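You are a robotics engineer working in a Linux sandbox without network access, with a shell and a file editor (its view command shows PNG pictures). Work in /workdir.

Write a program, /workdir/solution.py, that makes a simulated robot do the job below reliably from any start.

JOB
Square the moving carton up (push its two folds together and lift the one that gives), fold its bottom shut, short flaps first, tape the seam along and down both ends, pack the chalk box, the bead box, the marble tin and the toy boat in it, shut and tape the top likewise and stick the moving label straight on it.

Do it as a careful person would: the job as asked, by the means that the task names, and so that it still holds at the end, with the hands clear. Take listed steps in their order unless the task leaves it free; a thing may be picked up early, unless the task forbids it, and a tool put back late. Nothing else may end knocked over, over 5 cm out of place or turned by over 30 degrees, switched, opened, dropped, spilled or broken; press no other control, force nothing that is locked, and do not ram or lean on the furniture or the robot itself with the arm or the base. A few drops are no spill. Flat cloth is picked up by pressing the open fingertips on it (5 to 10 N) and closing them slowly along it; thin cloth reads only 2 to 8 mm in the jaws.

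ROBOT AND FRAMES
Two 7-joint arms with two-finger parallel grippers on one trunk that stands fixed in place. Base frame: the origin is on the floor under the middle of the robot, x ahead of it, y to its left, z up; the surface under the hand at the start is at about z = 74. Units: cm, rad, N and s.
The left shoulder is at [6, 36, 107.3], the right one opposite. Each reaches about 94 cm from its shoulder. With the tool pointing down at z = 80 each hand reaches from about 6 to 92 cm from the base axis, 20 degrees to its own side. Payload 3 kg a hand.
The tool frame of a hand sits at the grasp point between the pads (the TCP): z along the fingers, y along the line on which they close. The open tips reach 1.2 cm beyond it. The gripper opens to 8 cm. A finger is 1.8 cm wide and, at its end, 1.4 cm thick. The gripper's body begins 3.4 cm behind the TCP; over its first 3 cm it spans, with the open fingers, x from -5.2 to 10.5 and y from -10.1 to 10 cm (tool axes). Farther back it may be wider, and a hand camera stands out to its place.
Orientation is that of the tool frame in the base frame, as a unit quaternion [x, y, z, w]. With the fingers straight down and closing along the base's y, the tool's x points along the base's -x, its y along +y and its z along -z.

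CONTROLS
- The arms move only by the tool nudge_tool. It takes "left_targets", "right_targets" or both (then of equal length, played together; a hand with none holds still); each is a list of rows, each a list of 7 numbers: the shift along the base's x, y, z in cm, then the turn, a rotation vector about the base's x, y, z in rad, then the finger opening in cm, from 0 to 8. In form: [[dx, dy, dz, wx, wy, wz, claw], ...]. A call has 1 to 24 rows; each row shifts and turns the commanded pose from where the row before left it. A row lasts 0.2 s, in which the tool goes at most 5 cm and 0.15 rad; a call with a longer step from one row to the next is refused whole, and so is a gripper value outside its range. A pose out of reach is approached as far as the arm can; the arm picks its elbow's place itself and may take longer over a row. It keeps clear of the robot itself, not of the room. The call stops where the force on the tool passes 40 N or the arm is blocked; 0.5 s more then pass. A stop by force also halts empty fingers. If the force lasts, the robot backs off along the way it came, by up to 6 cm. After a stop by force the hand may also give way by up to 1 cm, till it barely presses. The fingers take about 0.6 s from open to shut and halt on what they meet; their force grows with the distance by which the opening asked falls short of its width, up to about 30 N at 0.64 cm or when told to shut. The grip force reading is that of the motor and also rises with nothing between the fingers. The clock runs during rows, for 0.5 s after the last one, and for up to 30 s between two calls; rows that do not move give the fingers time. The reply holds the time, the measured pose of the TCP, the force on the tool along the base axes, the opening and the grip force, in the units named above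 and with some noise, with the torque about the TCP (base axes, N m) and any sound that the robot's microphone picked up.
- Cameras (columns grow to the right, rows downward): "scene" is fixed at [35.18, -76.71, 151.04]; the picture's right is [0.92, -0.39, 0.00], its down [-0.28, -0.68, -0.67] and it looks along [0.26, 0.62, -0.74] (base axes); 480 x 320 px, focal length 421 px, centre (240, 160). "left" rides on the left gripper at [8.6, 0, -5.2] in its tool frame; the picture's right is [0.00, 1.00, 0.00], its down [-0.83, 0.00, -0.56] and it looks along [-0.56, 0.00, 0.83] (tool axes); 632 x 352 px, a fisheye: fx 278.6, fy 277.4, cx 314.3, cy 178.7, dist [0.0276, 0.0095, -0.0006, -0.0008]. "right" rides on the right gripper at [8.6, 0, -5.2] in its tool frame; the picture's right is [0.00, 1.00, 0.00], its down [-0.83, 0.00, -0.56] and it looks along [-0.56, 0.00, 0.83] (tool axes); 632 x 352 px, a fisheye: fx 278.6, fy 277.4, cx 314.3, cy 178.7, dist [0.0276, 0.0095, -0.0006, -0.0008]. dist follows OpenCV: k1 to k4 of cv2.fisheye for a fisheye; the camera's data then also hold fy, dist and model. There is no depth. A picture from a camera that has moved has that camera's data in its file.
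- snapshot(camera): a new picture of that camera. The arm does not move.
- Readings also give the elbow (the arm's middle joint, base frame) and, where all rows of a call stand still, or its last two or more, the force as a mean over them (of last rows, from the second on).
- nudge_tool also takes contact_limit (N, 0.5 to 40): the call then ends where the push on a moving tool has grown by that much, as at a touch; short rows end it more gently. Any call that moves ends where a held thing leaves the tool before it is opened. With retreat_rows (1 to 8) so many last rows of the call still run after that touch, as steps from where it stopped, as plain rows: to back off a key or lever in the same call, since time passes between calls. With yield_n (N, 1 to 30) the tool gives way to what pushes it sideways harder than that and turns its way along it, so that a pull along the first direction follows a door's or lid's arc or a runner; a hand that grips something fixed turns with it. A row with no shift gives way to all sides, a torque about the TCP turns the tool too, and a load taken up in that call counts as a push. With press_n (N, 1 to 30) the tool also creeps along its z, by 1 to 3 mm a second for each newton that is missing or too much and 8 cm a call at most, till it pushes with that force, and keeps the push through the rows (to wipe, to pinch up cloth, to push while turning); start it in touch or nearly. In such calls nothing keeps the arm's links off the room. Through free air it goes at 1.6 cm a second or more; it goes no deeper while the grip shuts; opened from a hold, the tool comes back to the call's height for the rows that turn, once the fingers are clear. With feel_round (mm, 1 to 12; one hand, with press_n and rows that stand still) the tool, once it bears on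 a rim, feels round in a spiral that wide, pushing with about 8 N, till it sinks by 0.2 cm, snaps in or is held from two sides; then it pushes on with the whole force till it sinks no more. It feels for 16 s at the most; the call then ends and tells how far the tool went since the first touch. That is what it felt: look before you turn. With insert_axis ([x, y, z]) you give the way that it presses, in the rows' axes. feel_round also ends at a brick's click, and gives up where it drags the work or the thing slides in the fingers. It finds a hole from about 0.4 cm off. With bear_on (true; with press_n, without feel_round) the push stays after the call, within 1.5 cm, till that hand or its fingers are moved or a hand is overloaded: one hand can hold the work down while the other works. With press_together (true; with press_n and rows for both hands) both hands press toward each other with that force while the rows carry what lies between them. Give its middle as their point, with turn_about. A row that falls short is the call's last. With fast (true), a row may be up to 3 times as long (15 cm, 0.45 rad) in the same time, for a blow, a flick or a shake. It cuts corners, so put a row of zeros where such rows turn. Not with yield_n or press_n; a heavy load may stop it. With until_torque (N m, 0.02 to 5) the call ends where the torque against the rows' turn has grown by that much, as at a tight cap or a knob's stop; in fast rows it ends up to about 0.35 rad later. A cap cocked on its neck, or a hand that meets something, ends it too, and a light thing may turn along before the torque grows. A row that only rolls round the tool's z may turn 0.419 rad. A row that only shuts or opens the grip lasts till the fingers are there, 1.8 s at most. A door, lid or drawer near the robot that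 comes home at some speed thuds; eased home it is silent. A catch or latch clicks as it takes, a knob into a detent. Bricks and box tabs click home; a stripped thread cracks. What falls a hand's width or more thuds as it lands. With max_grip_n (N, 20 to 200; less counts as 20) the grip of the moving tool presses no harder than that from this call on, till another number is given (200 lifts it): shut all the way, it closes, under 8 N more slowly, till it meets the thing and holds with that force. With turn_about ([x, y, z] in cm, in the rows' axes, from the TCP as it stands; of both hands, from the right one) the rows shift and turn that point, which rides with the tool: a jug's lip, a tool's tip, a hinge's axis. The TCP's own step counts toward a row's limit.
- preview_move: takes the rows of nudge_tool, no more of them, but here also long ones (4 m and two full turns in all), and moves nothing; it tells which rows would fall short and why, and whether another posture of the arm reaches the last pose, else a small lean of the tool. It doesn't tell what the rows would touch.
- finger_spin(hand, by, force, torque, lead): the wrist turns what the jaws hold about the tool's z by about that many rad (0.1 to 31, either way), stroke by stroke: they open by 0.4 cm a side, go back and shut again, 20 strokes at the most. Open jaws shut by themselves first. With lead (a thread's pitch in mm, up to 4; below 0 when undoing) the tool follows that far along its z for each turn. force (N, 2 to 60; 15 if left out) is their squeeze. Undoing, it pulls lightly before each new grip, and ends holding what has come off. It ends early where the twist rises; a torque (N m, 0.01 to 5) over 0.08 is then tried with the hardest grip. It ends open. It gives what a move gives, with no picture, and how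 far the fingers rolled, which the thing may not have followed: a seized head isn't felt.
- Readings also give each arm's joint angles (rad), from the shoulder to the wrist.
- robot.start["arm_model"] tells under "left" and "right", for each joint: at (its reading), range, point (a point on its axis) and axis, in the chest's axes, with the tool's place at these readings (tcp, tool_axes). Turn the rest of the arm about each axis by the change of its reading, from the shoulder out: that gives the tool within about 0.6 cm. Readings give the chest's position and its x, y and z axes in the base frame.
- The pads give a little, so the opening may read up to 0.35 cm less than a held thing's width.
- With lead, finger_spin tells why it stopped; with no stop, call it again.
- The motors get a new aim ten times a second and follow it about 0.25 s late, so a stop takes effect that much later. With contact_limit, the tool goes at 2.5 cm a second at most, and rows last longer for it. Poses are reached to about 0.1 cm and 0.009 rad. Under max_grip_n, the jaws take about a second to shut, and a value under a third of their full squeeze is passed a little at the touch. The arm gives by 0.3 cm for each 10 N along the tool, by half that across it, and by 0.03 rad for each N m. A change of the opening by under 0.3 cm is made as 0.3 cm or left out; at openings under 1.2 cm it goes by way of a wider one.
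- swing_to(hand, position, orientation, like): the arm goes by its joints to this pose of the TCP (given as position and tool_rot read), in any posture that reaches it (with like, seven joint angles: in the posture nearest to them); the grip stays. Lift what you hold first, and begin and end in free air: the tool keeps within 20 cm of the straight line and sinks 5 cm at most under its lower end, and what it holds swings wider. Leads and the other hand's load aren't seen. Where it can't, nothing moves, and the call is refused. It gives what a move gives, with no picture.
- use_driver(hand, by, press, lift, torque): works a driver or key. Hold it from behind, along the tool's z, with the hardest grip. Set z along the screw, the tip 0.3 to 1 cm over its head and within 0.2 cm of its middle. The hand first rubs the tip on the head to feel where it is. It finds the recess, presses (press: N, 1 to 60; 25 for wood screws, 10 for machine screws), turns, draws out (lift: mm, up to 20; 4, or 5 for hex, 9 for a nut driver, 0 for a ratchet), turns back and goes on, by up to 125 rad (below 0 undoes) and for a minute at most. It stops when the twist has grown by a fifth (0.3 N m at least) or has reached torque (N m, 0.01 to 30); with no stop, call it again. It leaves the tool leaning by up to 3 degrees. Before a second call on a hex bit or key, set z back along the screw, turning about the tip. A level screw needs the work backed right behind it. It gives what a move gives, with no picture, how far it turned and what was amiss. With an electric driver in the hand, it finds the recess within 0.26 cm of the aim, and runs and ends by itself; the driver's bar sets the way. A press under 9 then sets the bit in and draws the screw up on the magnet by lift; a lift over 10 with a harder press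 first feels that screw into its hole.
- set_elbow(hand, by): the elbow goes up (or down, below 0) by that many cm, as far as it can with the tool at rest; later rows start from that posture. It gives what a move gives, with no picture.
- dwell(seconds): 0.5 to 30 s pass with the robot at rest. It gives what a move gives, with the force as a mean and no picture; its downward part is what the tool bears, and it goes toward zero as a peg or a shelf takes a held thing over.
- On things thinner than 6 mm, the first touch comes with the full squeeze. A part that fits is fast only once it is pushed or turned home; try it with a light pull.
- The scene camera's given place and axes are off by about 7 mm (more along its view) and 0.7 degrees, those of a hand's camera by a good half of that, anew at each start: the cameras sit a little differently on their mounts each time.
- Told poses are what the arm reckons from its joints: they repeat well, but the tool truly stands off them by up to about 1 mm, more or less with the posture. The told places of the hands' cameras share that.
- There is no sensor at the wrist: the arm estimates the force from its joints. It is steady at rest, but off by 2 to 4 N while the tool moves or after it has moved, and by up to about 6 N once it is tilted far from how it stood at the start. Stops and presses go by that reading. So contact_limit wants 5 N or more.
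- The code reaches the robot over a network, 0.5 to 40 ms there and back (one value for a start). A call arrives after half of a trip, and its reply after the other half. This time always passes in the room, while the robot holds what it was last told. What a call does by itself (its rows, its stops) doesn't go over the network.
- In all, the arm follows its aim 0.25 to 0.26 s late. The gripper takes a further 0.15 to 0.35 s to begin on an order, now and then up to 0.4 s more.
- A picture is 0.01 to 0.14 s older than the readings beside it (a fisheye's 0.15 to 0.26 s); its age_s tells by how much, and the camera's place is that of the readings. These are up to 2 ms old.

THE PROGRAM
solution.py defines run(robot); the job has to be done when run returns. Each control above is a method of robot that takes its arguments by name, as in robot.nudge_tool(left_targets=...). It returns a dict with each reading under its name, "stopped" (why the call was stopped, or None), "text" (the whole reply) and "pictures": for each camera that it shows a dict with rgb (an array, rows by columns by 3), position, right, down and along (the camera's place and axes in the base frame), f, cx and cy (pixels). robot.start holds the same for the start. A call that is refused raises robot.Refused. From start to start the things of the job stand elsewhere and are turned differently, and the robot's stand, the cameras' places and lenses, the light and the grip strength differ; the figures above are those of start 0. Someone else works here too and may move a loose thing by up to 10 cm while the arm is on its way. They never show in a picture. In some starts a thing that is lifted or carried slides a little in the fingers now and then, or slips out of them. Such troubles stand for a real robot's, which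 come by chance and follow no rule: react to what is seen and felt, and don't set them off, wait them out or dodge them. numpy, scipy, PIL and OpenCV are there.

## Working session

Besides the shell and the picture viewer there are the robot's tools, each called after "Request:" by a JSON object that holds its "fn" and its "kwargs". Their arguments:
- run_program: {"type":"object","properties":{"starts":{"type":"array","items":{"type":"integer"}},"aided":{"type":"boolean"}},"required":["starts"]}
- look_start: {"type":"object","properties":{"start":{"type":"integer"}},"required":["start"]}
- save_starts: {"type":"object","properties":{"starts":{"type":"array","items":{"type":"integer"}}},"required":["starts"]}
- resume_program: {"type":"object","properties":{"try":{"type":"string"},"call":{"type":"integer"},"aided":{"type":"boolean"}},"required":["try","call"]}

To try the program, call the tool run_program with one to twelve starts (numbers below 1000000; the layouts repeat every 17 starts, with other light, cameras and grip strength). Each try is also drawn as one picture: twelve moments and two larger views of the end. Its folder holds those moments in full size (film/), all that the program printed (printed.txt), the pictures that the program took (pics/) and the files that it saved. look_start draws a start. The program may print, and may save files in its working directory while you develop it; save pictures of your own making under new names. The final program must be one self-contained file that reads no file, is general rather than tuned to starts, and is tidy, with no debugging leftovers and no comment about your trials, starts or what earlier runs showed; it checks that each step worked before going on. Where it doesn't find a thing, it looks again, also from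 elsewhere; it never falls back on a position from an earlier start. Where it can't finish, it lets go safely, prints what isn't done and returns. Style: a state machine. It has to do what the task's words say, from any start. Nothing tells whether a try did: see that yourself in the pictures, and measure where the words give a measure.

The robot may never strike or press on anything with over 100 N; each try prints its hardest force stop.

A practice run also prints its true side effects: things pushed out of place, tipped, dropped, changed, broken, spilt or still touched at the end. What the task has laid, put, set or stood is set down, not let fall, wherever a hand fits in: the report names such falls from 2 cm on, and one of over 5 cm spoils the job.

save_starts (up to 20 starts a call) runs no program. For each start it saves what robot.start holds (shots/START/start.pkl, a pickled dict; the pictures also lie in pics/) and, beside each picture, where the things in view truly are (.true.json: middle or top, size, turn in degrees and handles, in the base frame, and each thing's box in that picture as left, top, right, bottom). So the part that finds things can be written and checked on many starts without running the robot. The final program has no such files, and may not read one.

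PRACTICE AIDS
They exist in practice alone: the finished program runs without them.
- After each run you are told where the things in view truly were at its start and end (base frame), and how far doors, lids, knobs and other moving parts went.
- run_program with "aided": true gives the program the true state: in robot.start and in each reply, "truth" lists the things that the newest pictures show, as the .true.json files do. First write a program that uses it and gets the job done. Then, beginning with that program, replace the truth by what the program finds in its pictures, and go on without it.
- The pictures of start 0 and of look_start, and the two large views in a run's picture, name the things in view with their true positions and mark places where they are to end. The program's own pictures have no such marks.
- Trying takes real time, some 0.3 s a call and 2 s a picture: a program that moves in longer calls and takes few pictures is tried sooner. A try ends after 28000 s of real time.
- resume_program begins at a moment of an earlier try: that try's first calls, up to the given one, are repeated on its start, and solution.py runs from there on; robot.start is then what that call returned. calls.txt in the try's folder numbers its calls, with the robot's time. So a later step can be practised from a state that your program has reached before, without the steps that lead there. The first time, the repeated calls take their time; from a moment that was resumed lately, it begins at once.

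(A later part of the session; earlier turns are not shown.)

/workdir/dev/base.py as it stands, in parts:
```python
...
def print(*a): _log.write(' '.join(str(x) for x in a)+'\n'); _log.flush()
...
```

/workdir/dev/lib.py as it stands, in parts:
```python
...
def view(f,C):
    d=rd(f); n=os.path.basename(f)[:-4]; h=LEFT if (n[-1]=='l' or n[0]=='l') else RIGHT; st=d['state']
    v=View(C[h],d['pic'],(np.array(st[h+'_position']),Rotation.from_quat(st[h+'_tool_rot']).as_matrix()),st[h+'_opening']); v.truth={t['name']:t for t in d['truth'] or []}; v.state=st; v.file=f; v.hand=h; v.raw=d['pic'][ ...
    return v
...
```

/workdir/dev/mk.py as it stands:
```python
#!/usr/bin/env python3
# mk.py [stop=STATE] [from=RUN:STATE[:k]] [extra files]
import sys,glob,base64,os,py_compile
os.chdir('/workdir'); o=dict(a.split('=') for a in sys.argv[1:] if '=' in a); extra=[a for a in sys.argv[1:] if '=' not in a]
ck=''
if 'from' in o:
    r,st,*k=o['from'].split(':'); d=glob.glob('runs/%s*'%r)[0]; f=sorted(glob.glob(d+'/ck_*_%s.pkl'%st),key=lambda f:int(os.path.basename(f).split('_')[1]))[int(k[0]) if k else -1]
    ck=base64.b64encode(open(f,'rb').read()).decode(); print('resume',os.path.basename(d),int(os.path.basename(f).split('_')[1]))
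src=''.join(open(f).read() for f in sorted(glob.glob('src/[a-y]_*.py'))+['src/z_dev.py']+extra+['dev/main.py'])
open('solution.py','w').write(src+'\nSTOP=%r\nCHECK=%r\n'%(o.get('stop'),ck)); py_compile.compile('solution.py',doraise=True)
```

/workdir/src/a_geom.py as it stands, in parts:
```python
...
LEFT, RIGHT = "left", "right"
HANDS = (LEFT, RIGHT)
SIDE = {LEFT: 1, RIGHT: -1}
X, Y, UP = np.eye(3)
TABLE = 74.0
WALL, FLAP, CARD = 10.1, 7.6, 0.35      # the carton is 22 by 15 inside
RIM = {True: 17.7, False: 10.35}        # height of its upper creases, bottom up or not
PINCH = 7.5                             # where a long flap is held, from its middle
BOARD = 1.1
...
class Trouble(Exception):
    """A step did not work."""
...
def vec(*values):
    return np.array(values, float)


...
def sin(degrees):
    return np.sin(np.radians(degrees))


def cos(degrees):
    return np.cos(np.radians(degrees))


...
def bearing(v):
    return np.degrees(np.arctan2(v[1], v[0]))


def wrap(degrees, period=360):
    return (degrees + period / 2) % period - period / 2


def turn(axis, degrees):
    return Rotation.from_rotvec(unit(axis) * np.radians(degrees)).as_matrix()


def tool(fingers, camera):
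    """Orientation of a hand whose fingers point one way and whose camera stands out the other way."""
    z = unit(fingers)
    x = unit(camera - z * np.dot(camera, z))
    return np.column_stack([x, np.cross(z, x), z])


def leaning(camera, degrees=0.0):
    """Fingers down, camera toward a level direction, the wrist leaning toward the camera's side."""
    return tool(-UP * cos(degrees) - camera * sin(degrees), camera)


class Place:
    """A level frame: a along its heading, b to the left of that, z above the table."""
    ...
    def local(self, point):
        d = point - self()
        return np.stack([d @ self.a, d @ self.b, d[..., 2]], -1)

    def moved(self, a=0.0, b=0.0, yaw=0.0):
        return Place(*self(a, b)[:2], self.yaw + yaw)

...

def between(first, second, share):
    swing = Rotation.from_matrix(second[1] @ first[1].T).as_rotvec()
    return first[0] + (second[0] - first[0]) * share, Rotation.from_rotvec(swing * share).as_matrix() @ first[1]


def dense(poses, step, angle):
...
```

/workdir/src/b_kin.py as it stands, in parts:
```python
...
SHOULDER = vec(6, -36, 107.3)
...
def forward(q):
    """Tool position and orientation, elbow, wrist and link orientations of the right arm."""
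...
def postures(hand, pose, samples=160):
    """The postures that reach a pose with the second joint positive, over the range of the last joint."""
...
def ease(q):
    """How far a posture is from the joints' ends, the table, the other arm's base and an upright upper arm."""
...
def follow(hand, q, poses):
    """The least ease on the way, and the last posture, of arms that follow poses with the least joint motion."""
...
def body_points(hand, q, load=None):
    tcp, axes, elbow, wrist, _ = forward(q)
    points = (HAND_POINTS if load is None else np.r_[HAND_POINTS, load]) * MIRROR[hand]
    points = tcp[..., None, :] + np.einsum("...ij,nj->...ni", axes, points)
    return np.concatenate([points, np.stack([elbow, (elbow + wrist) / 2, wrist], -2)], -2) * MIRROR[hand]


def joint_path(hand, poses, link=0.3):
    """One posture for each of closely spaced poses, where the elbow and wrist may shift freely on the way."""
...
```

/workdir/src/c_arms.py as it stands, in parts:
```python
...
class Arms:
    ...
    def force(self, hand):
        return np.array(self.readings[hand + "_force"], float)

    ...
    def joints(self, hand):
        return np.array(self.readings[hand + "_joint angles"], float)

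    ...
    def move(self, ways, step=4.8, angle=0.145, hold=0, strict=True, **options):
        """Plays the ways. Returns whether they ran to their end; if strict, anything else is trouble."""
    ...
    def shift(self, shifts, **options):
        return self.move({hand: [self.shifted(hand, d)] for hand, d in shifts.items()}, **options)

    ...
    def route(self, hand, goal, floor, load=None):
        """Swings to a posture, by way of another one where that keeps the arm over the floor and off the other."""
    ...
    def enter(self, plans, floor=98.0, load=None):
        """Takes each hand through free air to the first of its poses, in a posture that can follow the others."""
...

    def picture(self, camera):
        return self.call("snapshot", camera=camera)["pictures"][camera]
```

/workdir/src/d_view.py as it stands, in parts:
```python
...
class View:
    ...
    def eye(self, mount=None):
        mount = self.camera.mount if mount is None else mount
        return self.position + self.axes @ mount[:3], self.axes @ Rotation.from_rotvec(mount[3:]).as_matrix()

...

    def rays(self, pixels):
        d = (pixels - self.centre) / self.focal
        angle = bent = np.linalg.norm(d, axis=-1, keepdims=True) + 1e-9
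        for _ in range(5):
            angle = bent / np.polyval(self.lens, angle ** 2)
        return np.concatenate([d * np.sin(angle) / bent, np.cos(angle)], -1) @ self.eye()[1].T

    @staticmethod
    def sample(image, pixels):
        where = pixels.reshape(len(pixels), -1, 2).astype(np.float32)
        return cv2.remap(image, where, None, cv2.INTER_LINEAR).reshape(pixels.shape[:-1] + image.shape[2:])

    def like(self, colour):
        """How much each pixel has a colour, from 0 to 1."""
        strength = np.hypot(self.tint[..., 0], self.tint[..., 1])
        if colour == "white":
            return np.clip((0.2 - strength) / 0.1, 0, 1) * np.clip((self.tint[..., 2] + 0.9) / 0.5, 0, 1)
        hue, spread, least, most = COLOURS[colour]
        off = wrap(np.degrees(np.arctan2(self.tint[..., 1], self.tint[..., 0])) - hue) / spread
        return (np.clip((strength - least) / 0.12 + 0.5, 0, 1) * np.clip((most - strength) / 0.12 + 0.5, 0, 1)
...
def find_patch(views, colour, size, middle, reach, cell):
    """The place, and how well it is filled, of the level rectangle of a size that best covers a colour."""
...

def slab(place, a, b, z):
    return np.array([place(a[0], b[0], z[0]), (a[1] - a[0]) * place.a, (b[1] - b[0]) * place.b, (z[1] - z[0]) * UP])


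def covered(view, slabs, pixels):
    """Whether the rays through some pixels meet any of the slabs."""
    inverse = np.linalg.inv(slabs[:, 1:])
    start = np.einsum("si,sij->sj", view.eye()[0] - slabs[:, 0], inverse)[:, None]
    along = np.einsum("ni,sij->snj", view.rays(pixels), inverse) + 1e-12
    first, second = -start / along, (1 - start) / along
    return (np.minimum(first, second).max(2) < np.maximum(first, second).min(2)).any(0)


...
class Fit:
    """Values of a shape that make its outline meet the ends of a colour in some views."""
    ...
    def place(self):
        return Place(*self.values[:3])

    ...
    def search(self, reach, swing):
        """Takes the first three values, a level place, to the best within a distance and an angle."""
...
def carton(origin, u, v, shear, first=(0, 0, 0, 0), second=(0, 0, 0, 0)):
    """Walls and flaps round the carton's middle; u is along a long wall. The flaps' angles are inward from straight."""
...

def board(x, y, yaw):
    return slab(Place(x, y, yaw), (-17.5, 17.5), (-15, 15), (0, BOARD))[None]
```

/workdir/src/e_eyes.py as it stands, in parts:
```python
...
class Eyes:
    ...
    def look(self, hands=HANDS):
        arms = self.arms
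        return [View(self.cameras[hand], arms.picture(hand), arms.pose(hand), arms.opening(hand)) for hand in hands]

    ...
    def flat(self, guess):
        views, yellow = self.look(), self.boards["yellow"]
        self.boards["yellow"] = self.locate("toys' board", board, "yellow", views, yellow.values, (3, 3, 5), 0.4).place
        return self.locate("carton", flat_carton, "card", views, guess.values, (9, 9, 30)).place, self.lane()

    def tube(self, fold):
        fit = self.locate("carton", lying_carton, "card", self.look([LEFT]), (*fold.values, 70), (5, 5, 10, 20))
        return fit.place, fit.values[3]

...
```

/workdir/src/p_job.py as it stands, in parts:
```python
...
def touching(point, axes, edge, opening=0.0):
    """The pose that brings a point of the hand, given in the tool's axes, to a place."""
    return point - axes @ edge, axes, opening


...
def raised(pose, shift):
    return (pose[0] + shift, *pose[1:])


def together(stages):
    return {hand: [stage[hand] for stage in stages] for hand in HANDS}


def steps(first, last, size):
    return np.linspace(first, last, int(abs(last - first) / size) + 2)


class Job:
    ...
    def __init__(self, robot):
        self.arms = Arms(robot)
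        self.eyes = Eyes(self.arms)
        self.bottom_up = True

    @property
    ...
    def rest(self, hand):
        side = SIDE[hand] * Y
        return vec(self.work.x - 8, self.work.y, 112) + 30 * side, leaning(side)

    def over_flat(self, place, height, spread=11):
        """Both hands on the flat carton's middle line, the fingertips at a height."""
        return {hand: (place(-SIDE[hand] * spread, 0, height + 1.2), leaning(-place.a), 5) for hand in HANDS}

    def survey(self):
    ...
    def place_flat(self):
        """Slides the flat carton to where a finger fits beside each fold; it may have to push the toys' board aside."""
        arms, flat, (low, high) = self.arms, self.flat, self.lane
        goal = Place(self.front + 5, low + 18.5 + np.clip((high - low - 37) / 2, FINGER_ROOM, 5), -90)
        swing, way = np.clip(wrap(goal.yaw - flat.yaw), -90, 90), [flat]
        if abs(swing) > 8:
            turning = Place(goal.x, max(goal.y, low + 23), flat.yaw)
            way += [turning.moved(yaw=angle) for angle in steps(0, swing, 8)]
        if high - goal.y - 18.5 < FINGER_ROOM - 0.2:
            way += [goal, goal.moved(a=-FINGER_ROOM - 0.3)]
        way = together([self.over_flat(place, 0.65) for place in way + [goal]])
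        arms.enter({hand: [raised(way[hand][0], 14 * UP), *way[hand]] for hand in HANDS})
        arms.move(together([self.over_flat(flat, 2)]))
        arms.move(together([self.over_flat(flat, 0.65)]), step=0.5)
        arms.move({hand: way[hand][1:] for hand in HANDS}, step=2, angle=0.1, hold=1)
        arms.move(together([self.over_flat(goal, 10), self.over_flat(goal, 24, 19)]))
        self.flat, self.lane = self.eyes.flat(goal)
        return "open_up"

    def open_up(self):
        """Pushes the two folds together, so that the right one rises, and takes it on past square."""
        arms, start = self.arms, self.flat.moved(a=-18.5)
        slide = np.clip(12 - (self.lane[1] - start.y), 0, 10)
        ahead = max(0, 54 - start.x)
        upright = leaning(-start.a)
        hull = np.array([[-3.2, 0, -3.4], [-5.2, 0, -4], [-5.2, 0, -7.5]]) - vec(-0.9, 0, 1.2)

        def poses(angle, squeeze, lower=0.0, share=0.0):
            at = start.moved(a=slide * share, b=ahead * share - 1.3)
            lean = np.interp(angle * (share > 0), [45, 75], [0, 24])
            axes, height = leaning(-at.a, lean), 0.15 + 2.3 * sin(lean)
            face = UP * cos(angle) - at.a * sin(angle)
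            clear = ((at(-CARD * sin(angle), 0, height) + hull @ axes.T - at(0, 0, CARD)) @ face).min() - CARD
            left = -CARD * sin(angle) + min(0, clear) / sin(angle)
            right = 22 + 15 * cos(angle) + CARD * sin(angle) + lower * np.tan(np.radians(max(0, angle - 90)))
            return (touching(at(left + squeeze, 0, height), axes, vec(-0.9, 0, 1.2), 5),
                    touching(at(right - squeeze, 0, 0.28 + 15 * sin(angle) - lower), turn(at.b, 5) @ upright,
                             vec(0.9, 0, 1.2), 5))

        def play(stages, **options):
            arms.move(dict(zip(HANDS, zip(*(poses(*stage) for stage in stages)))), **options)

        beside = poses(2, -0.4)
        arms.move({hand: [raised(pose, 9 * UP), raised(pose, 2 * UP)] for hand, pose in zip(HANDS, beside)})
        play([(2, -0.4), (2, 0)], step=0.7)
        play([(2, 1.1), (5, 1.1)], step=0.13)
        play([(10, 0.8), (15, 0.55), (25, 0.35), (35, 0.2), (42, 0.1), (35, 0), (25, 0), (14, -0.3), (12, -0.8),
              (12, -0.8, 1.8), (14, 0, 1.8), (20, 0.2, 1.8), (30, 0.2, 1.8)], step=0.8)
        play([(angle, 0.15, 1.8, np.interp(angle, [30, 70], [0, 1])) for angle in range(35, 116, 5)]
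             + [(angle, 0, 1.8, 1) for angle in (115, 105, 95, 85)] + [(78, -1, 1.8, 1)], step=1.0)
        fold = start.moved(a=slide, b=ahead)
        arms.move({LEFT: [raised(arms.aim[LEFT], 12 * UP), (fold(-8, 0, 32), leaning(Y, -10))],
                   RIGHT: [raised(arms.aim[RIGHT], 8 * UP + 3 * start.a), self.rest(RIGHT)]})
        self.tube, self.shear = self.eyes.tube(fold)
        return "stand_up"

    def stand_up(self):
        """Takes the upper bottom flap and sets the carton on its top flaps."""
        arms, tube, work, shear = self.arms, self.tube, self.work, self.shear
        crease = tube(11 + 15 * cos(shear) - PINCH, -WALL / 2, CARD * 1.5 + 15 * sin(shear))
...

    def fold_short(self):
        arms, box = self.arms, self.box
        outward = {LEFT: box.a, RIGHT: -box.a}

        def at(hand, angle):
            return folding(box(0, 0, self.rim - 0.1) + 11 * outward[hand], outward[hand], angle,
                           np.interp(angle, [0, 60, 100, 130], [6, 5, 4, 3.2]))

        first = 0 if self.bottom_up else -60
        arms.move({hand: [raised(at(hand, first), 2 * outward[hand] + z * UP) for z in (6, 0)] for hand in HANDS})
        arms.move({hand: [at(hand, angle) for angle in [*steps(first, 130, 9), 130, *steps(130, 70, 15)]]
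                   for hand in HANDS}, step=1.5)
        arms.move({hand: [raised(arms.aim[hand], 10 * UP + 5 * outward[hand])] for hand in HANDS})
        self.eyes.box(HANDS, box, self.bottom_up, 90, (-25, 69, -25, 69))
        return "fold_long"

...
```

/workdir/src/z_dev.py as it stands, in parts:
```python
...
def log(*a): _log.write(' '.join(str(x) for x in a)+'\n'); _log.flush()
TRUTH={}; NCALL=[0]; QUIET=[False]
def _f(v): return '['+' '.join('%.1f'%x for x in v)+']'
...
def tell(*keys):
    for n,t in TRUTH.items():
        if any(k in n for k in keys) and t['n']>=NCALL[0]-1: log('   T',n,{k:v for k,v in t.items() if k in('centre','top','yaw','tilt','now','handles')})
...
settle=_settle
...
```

View /workdir/tmp/m.png

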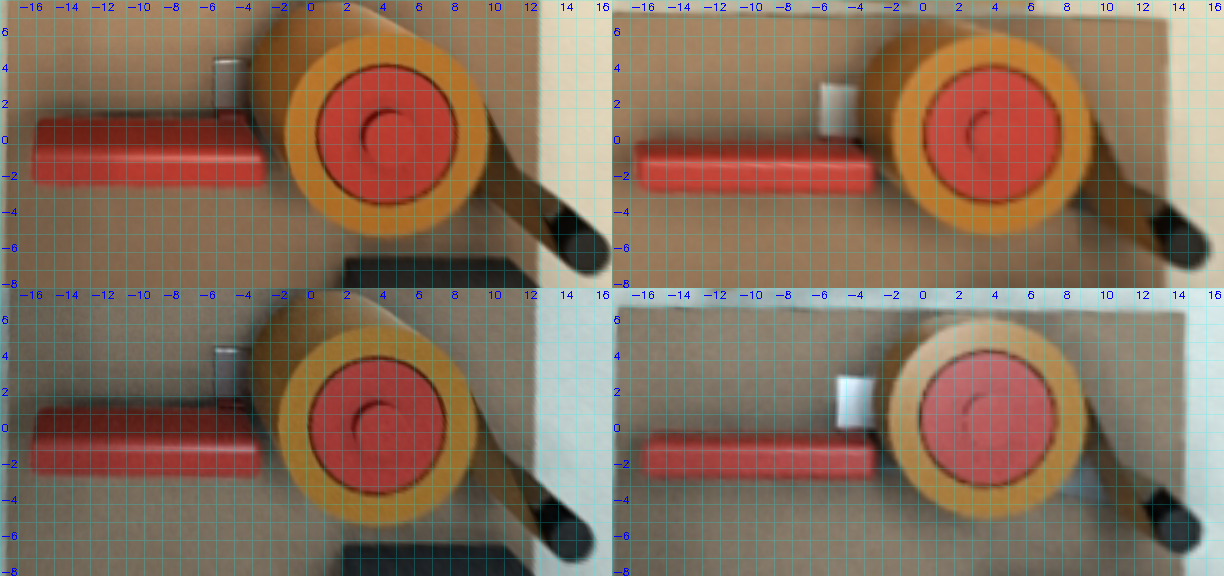

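```bash
cd /workdir; python3 - <<'E'
import re
def sub(f,a,b,n=1):
    s=open(f).read(); assert s.count(a)>=1,(f,a); open(f,'w').write(s.replace(a,b) if n==0 else s.replace(a,b,n))
def cut(f,a,b,new):
    s=open(f).read(); i=s.index(a); j=s.index(b,i) if b else len(s); open(f,'w').write(s[:i]+new+s[j:])
open('dev/ed.py','w').write('''def sub(f,a,b,n=1):
    f='/workdir/src/'+f+'.py'; s=open(f).read(); assert s.count(a)>=1,(f,a); open(f,'w').write(s.replace(a,b) if n==0 else s.replace(a,b,n))
def cut(f,a,b,new):
    f='/workdir/src/'+f+'.py'; s=open(f).read(); i=s.index(a); j=s.index(b,i) if b else len(s); open(f,'w').write(s[:i]+new+s[j:])
def add(f,new):
    open('/workdir/src/'+f+'.py','a').write(new)
''')
exec(open('dev/ed.py').read())
sub('a_geom','PINCH = 7.5 ','PINCH = 8.0 ')
sub('a_geom','''def between(first''','''def compose(outer, inner):
    return outer[0] + outer[1] @ inner[0], outer[1] @ inner[1]


def inverse(pose):
    return -pose[1].T @ pose[0], pose[1].T


def between(first''')
sub('a_geom','''    def moved(self''','''    def pose(self, z=0.0):
        return self(0, 0, z), turn(UP, self.yaw)

    def moved(self''')
cut('d_view','def slab(place','def covered','''def block(x, y, z):
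    return np.array([[(x[0], y[0], z[0]), (x[1] - x[0]) * X, (y[1] - y[0]) * Y, (z[1] - z[0]) * UP]])


def disc(x, y, radius, z):
    bar = block(0.978 * radius * vec(-1, 1), 0.262 * radius * vec(-1, 1), z)
    return np.concatenate([posed(bar, (vec(x, y, 0), turn(UP, yaw))) for yaw in range(0, 180, 30)])


def posed(slabs, pose):
    return slabs @ pose[1].T + np.outer(vec(1, 0, 0, 0), pose[0])


def level(slabs, height, x, y, yaw):
    return posed(slabs, Place(x, y, yaw).pose(height))


''')
sub('d_view','inverse = np.linalg.inv(slabs[:, 1:])\n    start = np.einsum("si,sij->sj", view.eye()[0] - slabs[:, 0], inverse)[:, None]\n    along = np.einsum("ni,sij->snj", view.rays(pixels), inverse)','own = np.linalg.inv(slabs[:, 1:])\n    start = np.einsum("si,sij->sj", view.eye()[0] - slabs[:, 0], own)[:, None]\n    along = np.einsum("ni,sij->snj", view.rays(pixels), own)')
cut('d_view','def board(',None,'''board = partial(level, block((-17.5, 17.5), (-15, 15), (0, BOARD)), 0)

# The gun's frame has its origin where the handle is held, x toward the roller and z along the roll's axis.
GUN = np.concatenate([block((-10.3, 2.6), (-1, 1), (-1.8, 1.2)), disc(8.4, 2.67, 3.7, (2.3, 2.6))])
GUN_HEIGHT, ROLLER = 4.0, vec(19.05, -3.3, 0)
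GUN_GRIP = np.zeros(3), turn(Y, -27) @ np.diag([1.0, -1, -1])
GUN_POINTS = np.array([ROLLER, (8.4, 8.2, 0), (-10.3, 0, 0)]) @ GUN_GRIP[1]
''')
sub('e_eyes','''(*fold.values, 70), (5, 5, 10, 20))''','''(*fold.values, 46), (5, 5, 10, 1))''')
add('e_eyes','''
    def gun(self, views, around):
        handle, _ = find_patch(views, "red", (13, 2.6), around(0, 0, GUN_HEIGHT + 1), 24, 0.4)
        fits = [Fit(partial(level, GUN, GUN_HEIGHT), "red", views, way.moved(a=3.9).values, (3, 3, 10), 0.6)
                for way in (handle, handle.moved(yaw=180))]
        best = max((settle([fit.search(2, 10)]) for fit in fits), key=lambda fit: fit.agreement)
        if best.agreement < 0.6:
            raise Trouble("the tape gun is not in view")
        return best.place

    def gun_in_hand(self):
        """The gun's pose in the right hand's axes: it can slide along the pads and turn between them."""
        def held(along, up, pitch):
            return compose(inverse(GUN_GRIP), (vec(along, 0, up), turn(Y, pitch)))

        hand = self.arms.pose(RIGHT)
        fit = Fit(lambda *slip: posed(GUN, compose(hand, held(*slip))), "red", self.look([RIGHT]), (0, 0, 0),
                  (2, 2, 10), 0.25)
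        if settle([fit], (40, 20, 8, 4)).agreement < 0.3:
            raise Trouble("the tape gun is not seen in the hand")
        return held(*fit.values)
''')
sub('c_arms','''    def picture(self''','''    def glide(self, hand, poses, last):
        """Swings through poses while the posture changes evenly into the one given for the last of them."""
        first = self.joints(hand)
        for i, pose in enumerate(poses, 1):
            choices = postures(hand, pose, 400)
            apart = np.linalg.norm(choices - first - (last - first) * i / len(poses), axis=1)
            self.swing(hand, pose, choices[np.argmin(apart)])

    def feel(self, hand, direction, force, most):
        """Goes on in short steps till the hand presses with a force. Returns how far it went."""
        free = [self.force(hand)]
        for gone in np.arange(0.25, most + 0.01, 0.25):
            self.shift({hand: 0.25 * direction}, hold=2)
            push = (np.median(free, 0) - self.force(hand)) @ direction
            if push > force:
                return gone
            if push < force / 2:
                free.append(self.force(hand))
        raise Trouble("the %s hand felt nothing where it should" % hand)

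    def picture(self''')
f='p_job'
sub(f,'''    def over_flat(self, place, height, spread=11):
        """Both hands on the flat carton's middle line, the fingertips at a height."""
        return {hand: (place(-SIDE[hand] * spread, 0, height + 1.2), leaning(-place.a), 5) for hand in HANDS}
''','''    @staticmethod
    def over_flat(place, height, spread=11):
        """Both hands on a line through the flat carton's middle, the fingertips at a height."""
        return {hand: (place(-SIDE[hand] * spread, 0, height + 1.2), leaning(-place.a), 2) for hand in HANDS}
''')
cut(f,'        way = together([self.over_flat(place, 0.65)','        self.flat, self.lane = self.eyes.flat','''        line = [place.moved(yaw=swing - np.clip(swing, -40, 40)) for place in way + [goal]]
        way = together([self.over_flat(place, 0.65) for place in line])
        arms.enter({hand: [raised(way[hand][0], 14 * UP), *way[hand]] for hand in HANDS})
        arms.move(together([self.over_flat(line[0], 2)]))
        arms.move(together([self.over_flat(line[0], 0.65)]), step=0.3)
        arms.move({hand: way[hand][1:] for hand in HANDS}, step=2, angle=0.1, hold=1)
        arms.move(together([self.over_flat(line[-1], 10), self.over_flat(goal, 24, 19)]))
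''')
cut(f,'    def open_up','    def fold_short','''    def open_up(self):
        """Pushes the two folds together, so that the right one rises, and takes it up till the walls stand square."""
        arms, start = self.arms, self.flat.moved(a=-18.5)
        ahead, upright = max(0, 54 - start.x), leaning(-start.a)

        def poses(angle, squeeze, lower=0.0, share=0.0):
            at = start.moved(b=ahead * share - 1.3)
            slide = max(0, 4.3 - 5.4 * cos(angle) / sin(angle))     # a steep wall bears on the left hand's body
            right = slide + 22 + 15 * cos(angle) + CARD * sin(angle)
            return (touching(at(squeeze - CARD * sin(angle), 0, 0.25), upright, vec(-0.9, 0, 1.2), 5),
                    touching(at(right - squeeze, 0, 0.28 + 15 * sin(angle) - lower), turn(at.b, 5) @ upright,
                             vec(0.9, 0, 1.2), 5))

        def play(stages, **options):
            arms.move(dict(zip(HANDS, zip(*(poses(*stage) for stage in stages)))), **options)

        beside = poses(2, -0.4)
        arms.move({hand: [raised(pose, z * UP) for z in (9, 3, 1.5)] for hand, pose in zip(HANDS, beside)})
        play([(2, -0.4), (2, 0)], step=0.3)
        play([(2, 1.1), (5, 1.1)], step=0.13)
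        play([(10, 0.8), (15, 0.55), (25, 0.35), (35, 0.2), (42, 0.1), (35, 0), (25, 0), (14, -0.3), (12, -0.8),
              (12, -0.8, 1.8), (14, 0, 1.8), (20, 0.2, 1.8), (30, 0.2, 1.8)], step=0.8)
        play([(angle, 0.15, 1.8, np.interp(angle, [30, 70], [0, 1])) for angle in range(35, 91, 5)], step=1.0)
        left, right = poses(90, -0.2, 1.8, 1)
        arms.move({RIGHT: [raised(right, gone * start.a - 0.03 * gone ** 2 * UP) for gone in (0, 3, 6, 9, 12)]}, step=2)
        fold = start.moved(a=4.3, b=ahead)
        arms.move({LEFT: [raised(left, 12 * UP), (fold(-8, 0, 32), leaning(Y, -10))],
                   RIGHT: [raised(arms.aim[RIGHT], 12 * UP), self.rest(RIGHT)]})
        self.tube, self.shear = self.eyes.tube(fold)
        return "stand_up"

    def stand_up(self):
        """Takes the upper bottom flap and sets the carton on its top flaps."""
        arms, tube, work, shear = self.arms, self.tube, self.work, self.shear
        crease = tube(11 + 15 * cos(shear) - PINCH, -WALL / 2, CARD * 1.5 + 15 * sin(shear))
        end = work(PINCH - 7.5 * cos(shear), -7.675 * sin(shear), self.rim - 0.1)
        swing = wrap(work.yaw + 180 - tube.yaw)

        def holding(point, pitch, yaw=0.0, back=0.0, opening=0):
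            tilt = turn(UP, yaw) @ turn(tube.a, -pitch)
            return point - (5.8 + back) * tilt @ tube.b, tilt @ turn(UP, -12) @ tool(tube.b, -tube.a), opening

        reach = [holding(crease + 12 * UP, 10, 0, 5, 5), holding(crease, 10, 0, 5, 5), holding(crease, 10, 0, 0, 5)]
        lift = [holding(crease + 4 * UP, 20), holding(0.7 * crease + 0.3 * end + 9 * UP, 40),
                holding(end + 6 * UP, 70, swing / 3), holding(end + 3 * UP, 92, swing)]
        arms.enter({LEFT: reach + lift})
        arms.move({LEFT: reach[1:]}, step=3)
        arms.grip({LEFT: 0})
        arms.move({LEFT: lift}, step=3, angle=0.12)
        arms.move({LEFT: [holding(end + 0.15 * UP, 90, swing)]}, step=1)
        return "square"

    def square(self):
        """Holds both long flaps, shears the walls past square and back, and bends these flaps outward."""
        arms, work, hold = self.arms, self.work, {RIGHT: PINCH}

        def pinching(hand, box, shear, bend=0.0, opening=0):
            side = SIDE[hand]
            crease = box(side * (hold[hand] - 7.5 * cos(shear)), -side * 7.675 * sin(shear), self.rim - 0.1)
            tilt = turn(box.a, side * bend)
            return crease + 5.8 * tilt @ UP, tilt @ leaning(side * box.a, 12), opening

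        def both(stages):
            return {hand: [pinching(hand, work, *stage) for stage in stages] for hand in HANDS}

        above = raised(pinching(RIGHT, work, self.shear, 0, 5), 12 * UP - 6 * work.a)
        arms.enter({RIGHT: [above, pinching(RIGHT, work, 70), pinching(RIGHT, work, 90, 55)]})
        box, shear = self.eyes.box([RIGHT], work, True, self.shear + 5, (0, 0, 0, 0))
        hold[LEFT] = box.local(arms.pose(LEFT)[0])[0] + 7.5 * cos(shear)
        take = pinching(RIGHT, box, shear, 0, 5)
        arms.move({RIGHT: [raised(take, 6 * UP - 1.2 * box.a), take]}, step=3)
        arms.grip({RIGHT: 0})
        arms.move(both([(s,) for s in [*steps(shear, 136, 8), 136, 136, *steps(136, 90, 8)]]), step=2)
        arms.move(both([(90, bend) for bend in (15, 30, 45, 55, 55, 40, 25)]))
        arms.grip({hand: 5 for hand in HANDS})
        arms.move({hand: [raised(arms.aim[hand], -5 * arms.aim[hand][1][:, 2]),
                          (work(SIDE[hand] * 14, 0, self.rim + 16), leaning(SIDE[hand] * work.a), 0)] for hand in HANDS})
        self.box, self.shear = self.eyes.box(HANDS, work, True, 88, (-25, 0, -25, 0))
        return "fold_short"

''')
add(f,'''
    def take_gun(self):
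        arms, brown = self.arms, self.eyes.boards["brown"]
        guess = self.gun or Place(brown.x - 5, brown.y + 5, 0)
        above = compose(guess.pose(GUN_HEIGHT + 24), GUN_GRIP)
        arms.enter({RIGHT: [(*above, 7), raised(above, -24 * UP)]})
        gun = self.eyes.gun(self.eyes.look([RIGHT]), guess)
        self.gun = self.gun or gun
        grip = compose(gun.pose(GUN_HEIGHT), GUN_GRIP)
        arms.move({RIGHT: [(*raised(grip, -8 * grip[1][:, 2]), 7), raised(grip, -3 * grip[1][:, 2])]})
        arms.move({RIGHT: [grip]}, step=1.5)
        arms.grip({RIGHT: 0}, hold=3)
        self.eyes.gun_in_hand()
        arms.move({RIGHT: [raised(grip, z * UP) for z in (1, 3, 25)]}, step=3)
        self.held = self.eyes.gun_in_hand()
        return "tape"

    def rolling(self, a, z, tilt):
        """The right hand's pose with the roller over the seam at a height, the gun's handle tilted forward."""
        box = self.box
        axes = turn(box.b, tilt) @ np.column_stack([-UP, -box.a, box.b])
        return compose((box(a, 0, self.rim + CARD + z) - axes @ ROLLER, axes), inverse(self.held))

    def tape(self):
        """One strip up the first end, along the seam and down the other end, while the left hand holds the carton."""
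        arms, box, top, at = self.arms, self.box, self.rim + CARD, self.rolling

        def straddling(height):
            return touching(box(8, 0, top + height), leaning(box.a, 25), vec(0.9, 0, 1.2), 8)

        def pressing(a, b, height):
            return box(a, b, top + 1.2 + height), leaning(-box.b), 0

        start = [at(-17, 7, -60), at(-17, -5, -60), at(-13.3, -5, -60)]
        up = [(-5, -60), (-2.5, -68), (0, -75), (1.2, -75), (2, -75)]
        over = [at(-12 + k, 2, -75 + 80 * k) for k in np.linspace(0, 1, 7)]
        along = [(-11, 5), (-6, 7), (-1, 10), (5, 15), (11, 22)]
        round_edge = [at(12, 1.2, 30), at(13, 1, 45), at(13.3, -0.3, 77)]
        lead = dense([*start, *(at(-12.3, *p) for p in up), *over], 2.5, 0.1)
        path = joint_path(RIGHT, lead + dense([*(at(a, 1, t) for a, t in along), *round_edge, at(12.3, -5.5, 77),
                                               at(12.4, -5.5, 30)], 2.5, 0.1))
        if path is None:
            raise Trouble("the right arm cannot follow the seam")
        arms.enter({LEFT: [straddling(14), straddling(0), pressing(10, -22, 8), pressing(-3, -5, 0)]})
        arms.move({LEFT: [straddling(6)]})
        arms.move({LEFT: [straddling(3), straddling(1)]}, step=1)
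        arms.move({LEFT: [straddling(-0.5)]}, step=0.3)
        arms.route(RIGHT, path[0], top + TABLE + 4 if self.bottom_up else 92, GUN_POINTS)
        self.held = self.eyes.gun_in_hand()
        arms.move({RIGHT: [at(-17, -5, -60), at(-13.5, -5, -60)]}, step=3, hold=3)
        a = -13.5 + arms.feel(RIGHT, box.a, 5, 2.5)
        arms.move({RIGHT: [at(a, *p) for p in up]}, step=0.6, angle=0.08)
        arms.glide(RIGHT, over[1:], path[len(lead) - 1])
        z = 2 - arms.feel(RIGHT, -UP, 6, 2)
        arms.move({RIGHT: [at(a, z, tilt) for a, tilt in along[1:3]]}, step=1, angle=0.08)
        arms.move({LEFT: [straddling(5), pressing(10, -22, 8)]})
        arms.move({RIGHT: [at(a, z, tilt) for a, tilt in along[3:]]}, step=1, angle=0.08)
        arms.move({RIGHT: round_edge}, step=2, angle=0.08)
        arms.move({LEFT: [pressing(-3, -18, 7), pressing(-3, -5, 3), pressing(-3, -5, 1)]})
        arms.move({LEFT: [pressing(-3, -5, -0.5)]}, step=0.3, hold=2)
        a = 13.3 - arms.feel(RIGHT, -box.a, 4, 2.5)
        arms.move({RIGHT: [at(a, -5.5, 77)]}, step=0.6)
        arms.move({RIGHT: [at(a + 0.4, -5.5, tilt) for tilt in (60, 45, 35, 28, 28)]}, step=2, angle=0.08)
        arms.move({RIGHT: [at(a + 3, -5.5, 28), at(20, -4, 28)]}, step=1.5)
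        arms.move({LEFT: [pressing(-3, -8, 7), pressing(0, -24, 10)], RIGHT: [at(20, -4, 28), at(20, 8, 28)]})
        self.held = self.eyes.gun_in_hand()
        return "return_gun"

    def return_gun(self):
        arms = self.arms
        arms.move({RIGHT: [self.rolling(0, 9, 10)]})

        def above(height):
            return compose(self.gun.pose(GUN_HEIGHT + height), inverse(self.held))

        arms.enter({RIGHT: [above(22), above(0)]}, TABLE + self.rim + 4, GUN_POINTS)
        self.held = self.eyes.gun_in_hand()
        arms.move({RIGHT: [above(2)]}, step=3)
        arms.move({RIGHT: [above(0.05)]}, step=0.4)
        arms.grip({RIGHT: 7})
        arms.move({RIGHT: [raised(above(0), -6 * above(0)[1][:, 2]), above(24)]})
        self.eyes.gun(self.eyes.look([RIGHT]), self.gun)
        return "turn_over" if self.bottom_up else "take_label"
''')
sub(f,'        self.bottom_up = True\n','        self.bottom_up, self.gun = True, None\n')
s=open('src/z_dev.py').read()
s+='''def _gih(self,_o=Eyes.gun_in_hand):
    r=_o(self); t=TRUTH.get('red tape gun')
    if t and t['n']>=NCALL[0]-1:
        g=compose(self.arms.pose(RIGHT),r); log('   gun err centre',_f(g[0]+g[1]@vec(5,1.67,0)-t['centre']),'handle',_f(g[0]+g[1]@vec(-4.4,0,0)-t['handles'][0]))
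    return r
Eyes.gun_in_hand=_gih
def _gun(self,*a,_o=Eyes.gun):
    r=_o(self,*a); log('   gun centre',_f(r(5,1.67)),'%.1f'%r.yaw); tell('gun'); return r
Eyes.gun=_gun
'''
open('src/z_dev.py','w').write(s)
E
cat > tmp/t.py <<'E'
exec(open('/workdir/dev/lib.py').read())
import time
class J(Job):
    def __init__(s): pass
for (x,y) in ((58,-4),(58,4.5),(58,-10),(64.5,-4),(66,-9)):
  for bu in (True,False):
    j=J(); j.bottom_up=bu; j.box=Place(x,y,bearing(vec(x,y,0)-SHOULDER)+95-(x-55)*.15); j.held=inverse(GUN_GRIP); at=j.rolling
    start = [at(-17, 7, -60), at(-17, -5, -60), at(-13.3, -5, -60)]
    up = [(-5, -60), (-2.5, -68), (0, -75), (1.2, -75), (2, -75)]
    over = [at(-12 + k, 2, -75 + 80 * k) for k in np.linspace(0, 1, 7)]
    along = [(-11, 5), (-6, 7), (-1, 10), (5, 15), (11, 22)]
    round_edge = [at(12, 1.2, 30), at(13, 1, 45), at(13.3, -0.3, 77)]
    l1=[*start, *(at(-12.3, *p) for p in up)]; lead = dense([*l1, *over], 2.5, 0.1); rest=[*(at(a, 1, t) for a, t in along), *round_edge, at(12.3, -5.5, 77),at(12.4, -5.5, 28),at(20,-4,28),at(20,8,28),at(0,9,10)]
    t=time.time(); path=joint_path(RIGHT,lead+dense(rest[:-3],2.5,.1))
    if path is None: print(x,y,bu,None); continue
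    P=np.array(path); pts=body_points(RIGHT,P,GUN_POINTS)
    f1=follow(RIGHT,P[:1],l1); f2=follow(RIGHT,P[len(lead)-1][None],rest)
    print(x,y,bu,'%.0f ease %.2f follow %.2f %.2f'%(j.box.yaw,ease(P).min(),f1[0][0],f2[0][0]),P[0],f1[1][0],P[len(lead)-1],f2[1][0],'lowest',pts[...,2].min(0)-74,'%.1fs'%(time.time()-t))
E
python3 tmp/t.py
```

```text
58 -4 True 126 ease 0.28 follow 0.43 0.19 [-1.1  1.   1.3  1.8  0.6  0.5 -0.7] [-1.1  1.3  1.3  1.9  0.7  0.5 -0.8] [-1.2  1.   1.6  2.1 -2.   0.3  1. ] [-1.1  0.9  1.9  2.2 -1.9  0.6  1. ] lowest [19.4 10.7 10.5 16.  21.4 11.3  8.4 22.4 37.6 32.1 26.5] 0.1s
58 -4 False 126 ease 0.21 follow 0.44 0.14 [-1.   1.   1.2  1.8  0.8  0.5 -1. ] [-1.   1.3  1.1  1.8  0.9  0.6 -1. ] [-1.1  1.2  1.5  2.2 -2.2  0.4  1. ] [-1.   1.1  1.8  2.3 -2.2  0.8  1.1] lowest [12.1  3.3  3.2  8.6 14.1  3.9  1.1 15.  37.  28.9 20.5] 0.1s
58 4.5 True 132 ease 0.19 follow 0.45 0.10 [-0.8  1.   1.2  1.6  0.7  0.5 -0.7] [-0.8  1.2  1.2  1.7  0.8  0.5 -0.8] [-0.9  1.   1.5  2.  -1.9  0.4  0.9] [-0.8  0.9  1.8  2.1 -1.9  0.6  1. ] lowest [19.4 10.7 10.5 16.  21.4 11.3  8.4 22.4 37.6 32.1 26.5] 0.1s
58 4.5 False 132 ease 0.12 follow 0.44 0.04 [-0.7  1.   1.   1.6  0.9  0.6 -1. ] [-0.7  1.3  1.   1.6  1.   0.6 -1. ] [-0.9  1.1  1.4  2.  -2.2  0.4  1. ] [-0.8  1.1  1.7  2.1 -2.1  0.7  1.1] lowest [12.1  3.3  3.2  8.6 14.1  3.9  1.1 15.  36.6 28.7 19.8] 0.1s
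58 -10 True 121 ease 0.36 follow 0.43 0.16 [-1.3  1.   1.4  1.9  0.6  0.5 -0.7] [-1.3  1.3  1.3  1.9  0.7  0.5 -0.8] [-1.4  1.   1.7  2.2 -2.   0.4  0.9] [-1.3  0.9  2.   2.3 -1.9  0.6  1. ] lowest [19.4 10.7 10.5 16.  21.4 11.3  8.4 22.4 37.7 32.1 26.5] 0.1s
58 -10 False 121 ease 0.27 follow 0.43 0.21 [-1.2  1.   1.2  1.9  0.8  0.5 -1. ] [-1.2  1.3  1.1  1.9  0.8  0.6 -1. ] [-1.3  1.2  1.6  2.3 -2.3  0.4  1. ] [-1.2  1.1  1.8  2.4 -2.2  0.8  1.1] lowest [12.1  3.3  3.2  8.6 14.1  3.9  1.1 15.  37.  28.9 20.9] 0.1s
64.5 -4 True 122 ease 0.28 follow 0.44 0.20 [-1.   1.   1.2  1.6  0.7  0.5 -0.7] [-1.   1.3  1.2  1.7  0.8  0.5 -0.8] [-1.1  1.   1.5  2.  -1.9  0.4  0.9] [-1.   0.9  1.7  2.  -1.9  0.6  1. ] lowest [19.4 10.7 10.5 16.  21.4 11.3  8.4 22.4 37.3 31.9 26.5] 0.1s
64.5 -4 False 122 ease 0.21 follow 0.43 0.15 [-0.9  1.   1.1  1.6  0.9  0.6 -1. ] [-0.9  1.3  1.1  1.6  0.9  0.6 -1. ] [-1.   1.1  1.4  2.  -2.2  0.4  1.1] [-0.9  1.   1.6  2.1 -2.1  0.7  1.1] lowest [12.1  3.3  3.2  8.6 14.1  3.9  1.1 15.  36.2 28.5 20.3] 0.1s
66 -9 True 118 ease 0.34 follow 0.44 0.26 [-1.1  1.   1.2  1.7  0.7  0.5 -0.7] [-1.1  1.3  1.2  1.7  0.8  0.5 -0.8] [-1.2  1.   1.5  2.  -2.   0.4  1. ] [-1.1  0.9  1.8  2.1 -1.9  0.6  1. ] lowest [19.4 10.7 10.5 16.  21.4 11.3  8.4 22.4 37.2 31.9 26.5] 0.1s
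66 -9 False 118 ease 0.27 follow 0.42 0.23 [-1.   1.1  1.1  1.6  0.9  0.5 -1. ] [-1.   1.3  1.1  1.6  0.9  0.6 -1. ] [-1.1  1.2  1.5  2.  -2.2  0.4  1. ] [-1.   1.1  1.7  2.1 -2.2  0.7  1.1] lowest [12.1  3.3  3.2  8.6 14.1  3.9  1.1 15.  36.  28.4 20.5] 0.1s
```

```bash
cd /workdir; python3 - <<'E'
exec(open('dev/ed.py').read())
f='p_job'
sub(f,'start = [at(-17, 7, -60), at(-17, -5, -60), at(-13.3, -5, -60)]','start = [at(-17, 7, -53), at(-17, -5.2, -53), at(-13.5, -5.2, -53)]')
sub(f,'up = [(-5, -60), (-2.5, -68),','up = [(-5.2, -53), (-2.5, -64),')
sub(f,'arms.move({RIGHT: [at(-17, -5, -60), at(-13.5, -5, -60)]}, step=3, hold=3)','arms.move({RIGHT: [at(-17, -5.2, -53), at(-13.5, -5.2, -53)]}, step=3, hold=3)')
E
python3 dev/mk.py
```

```text
(no output)
```

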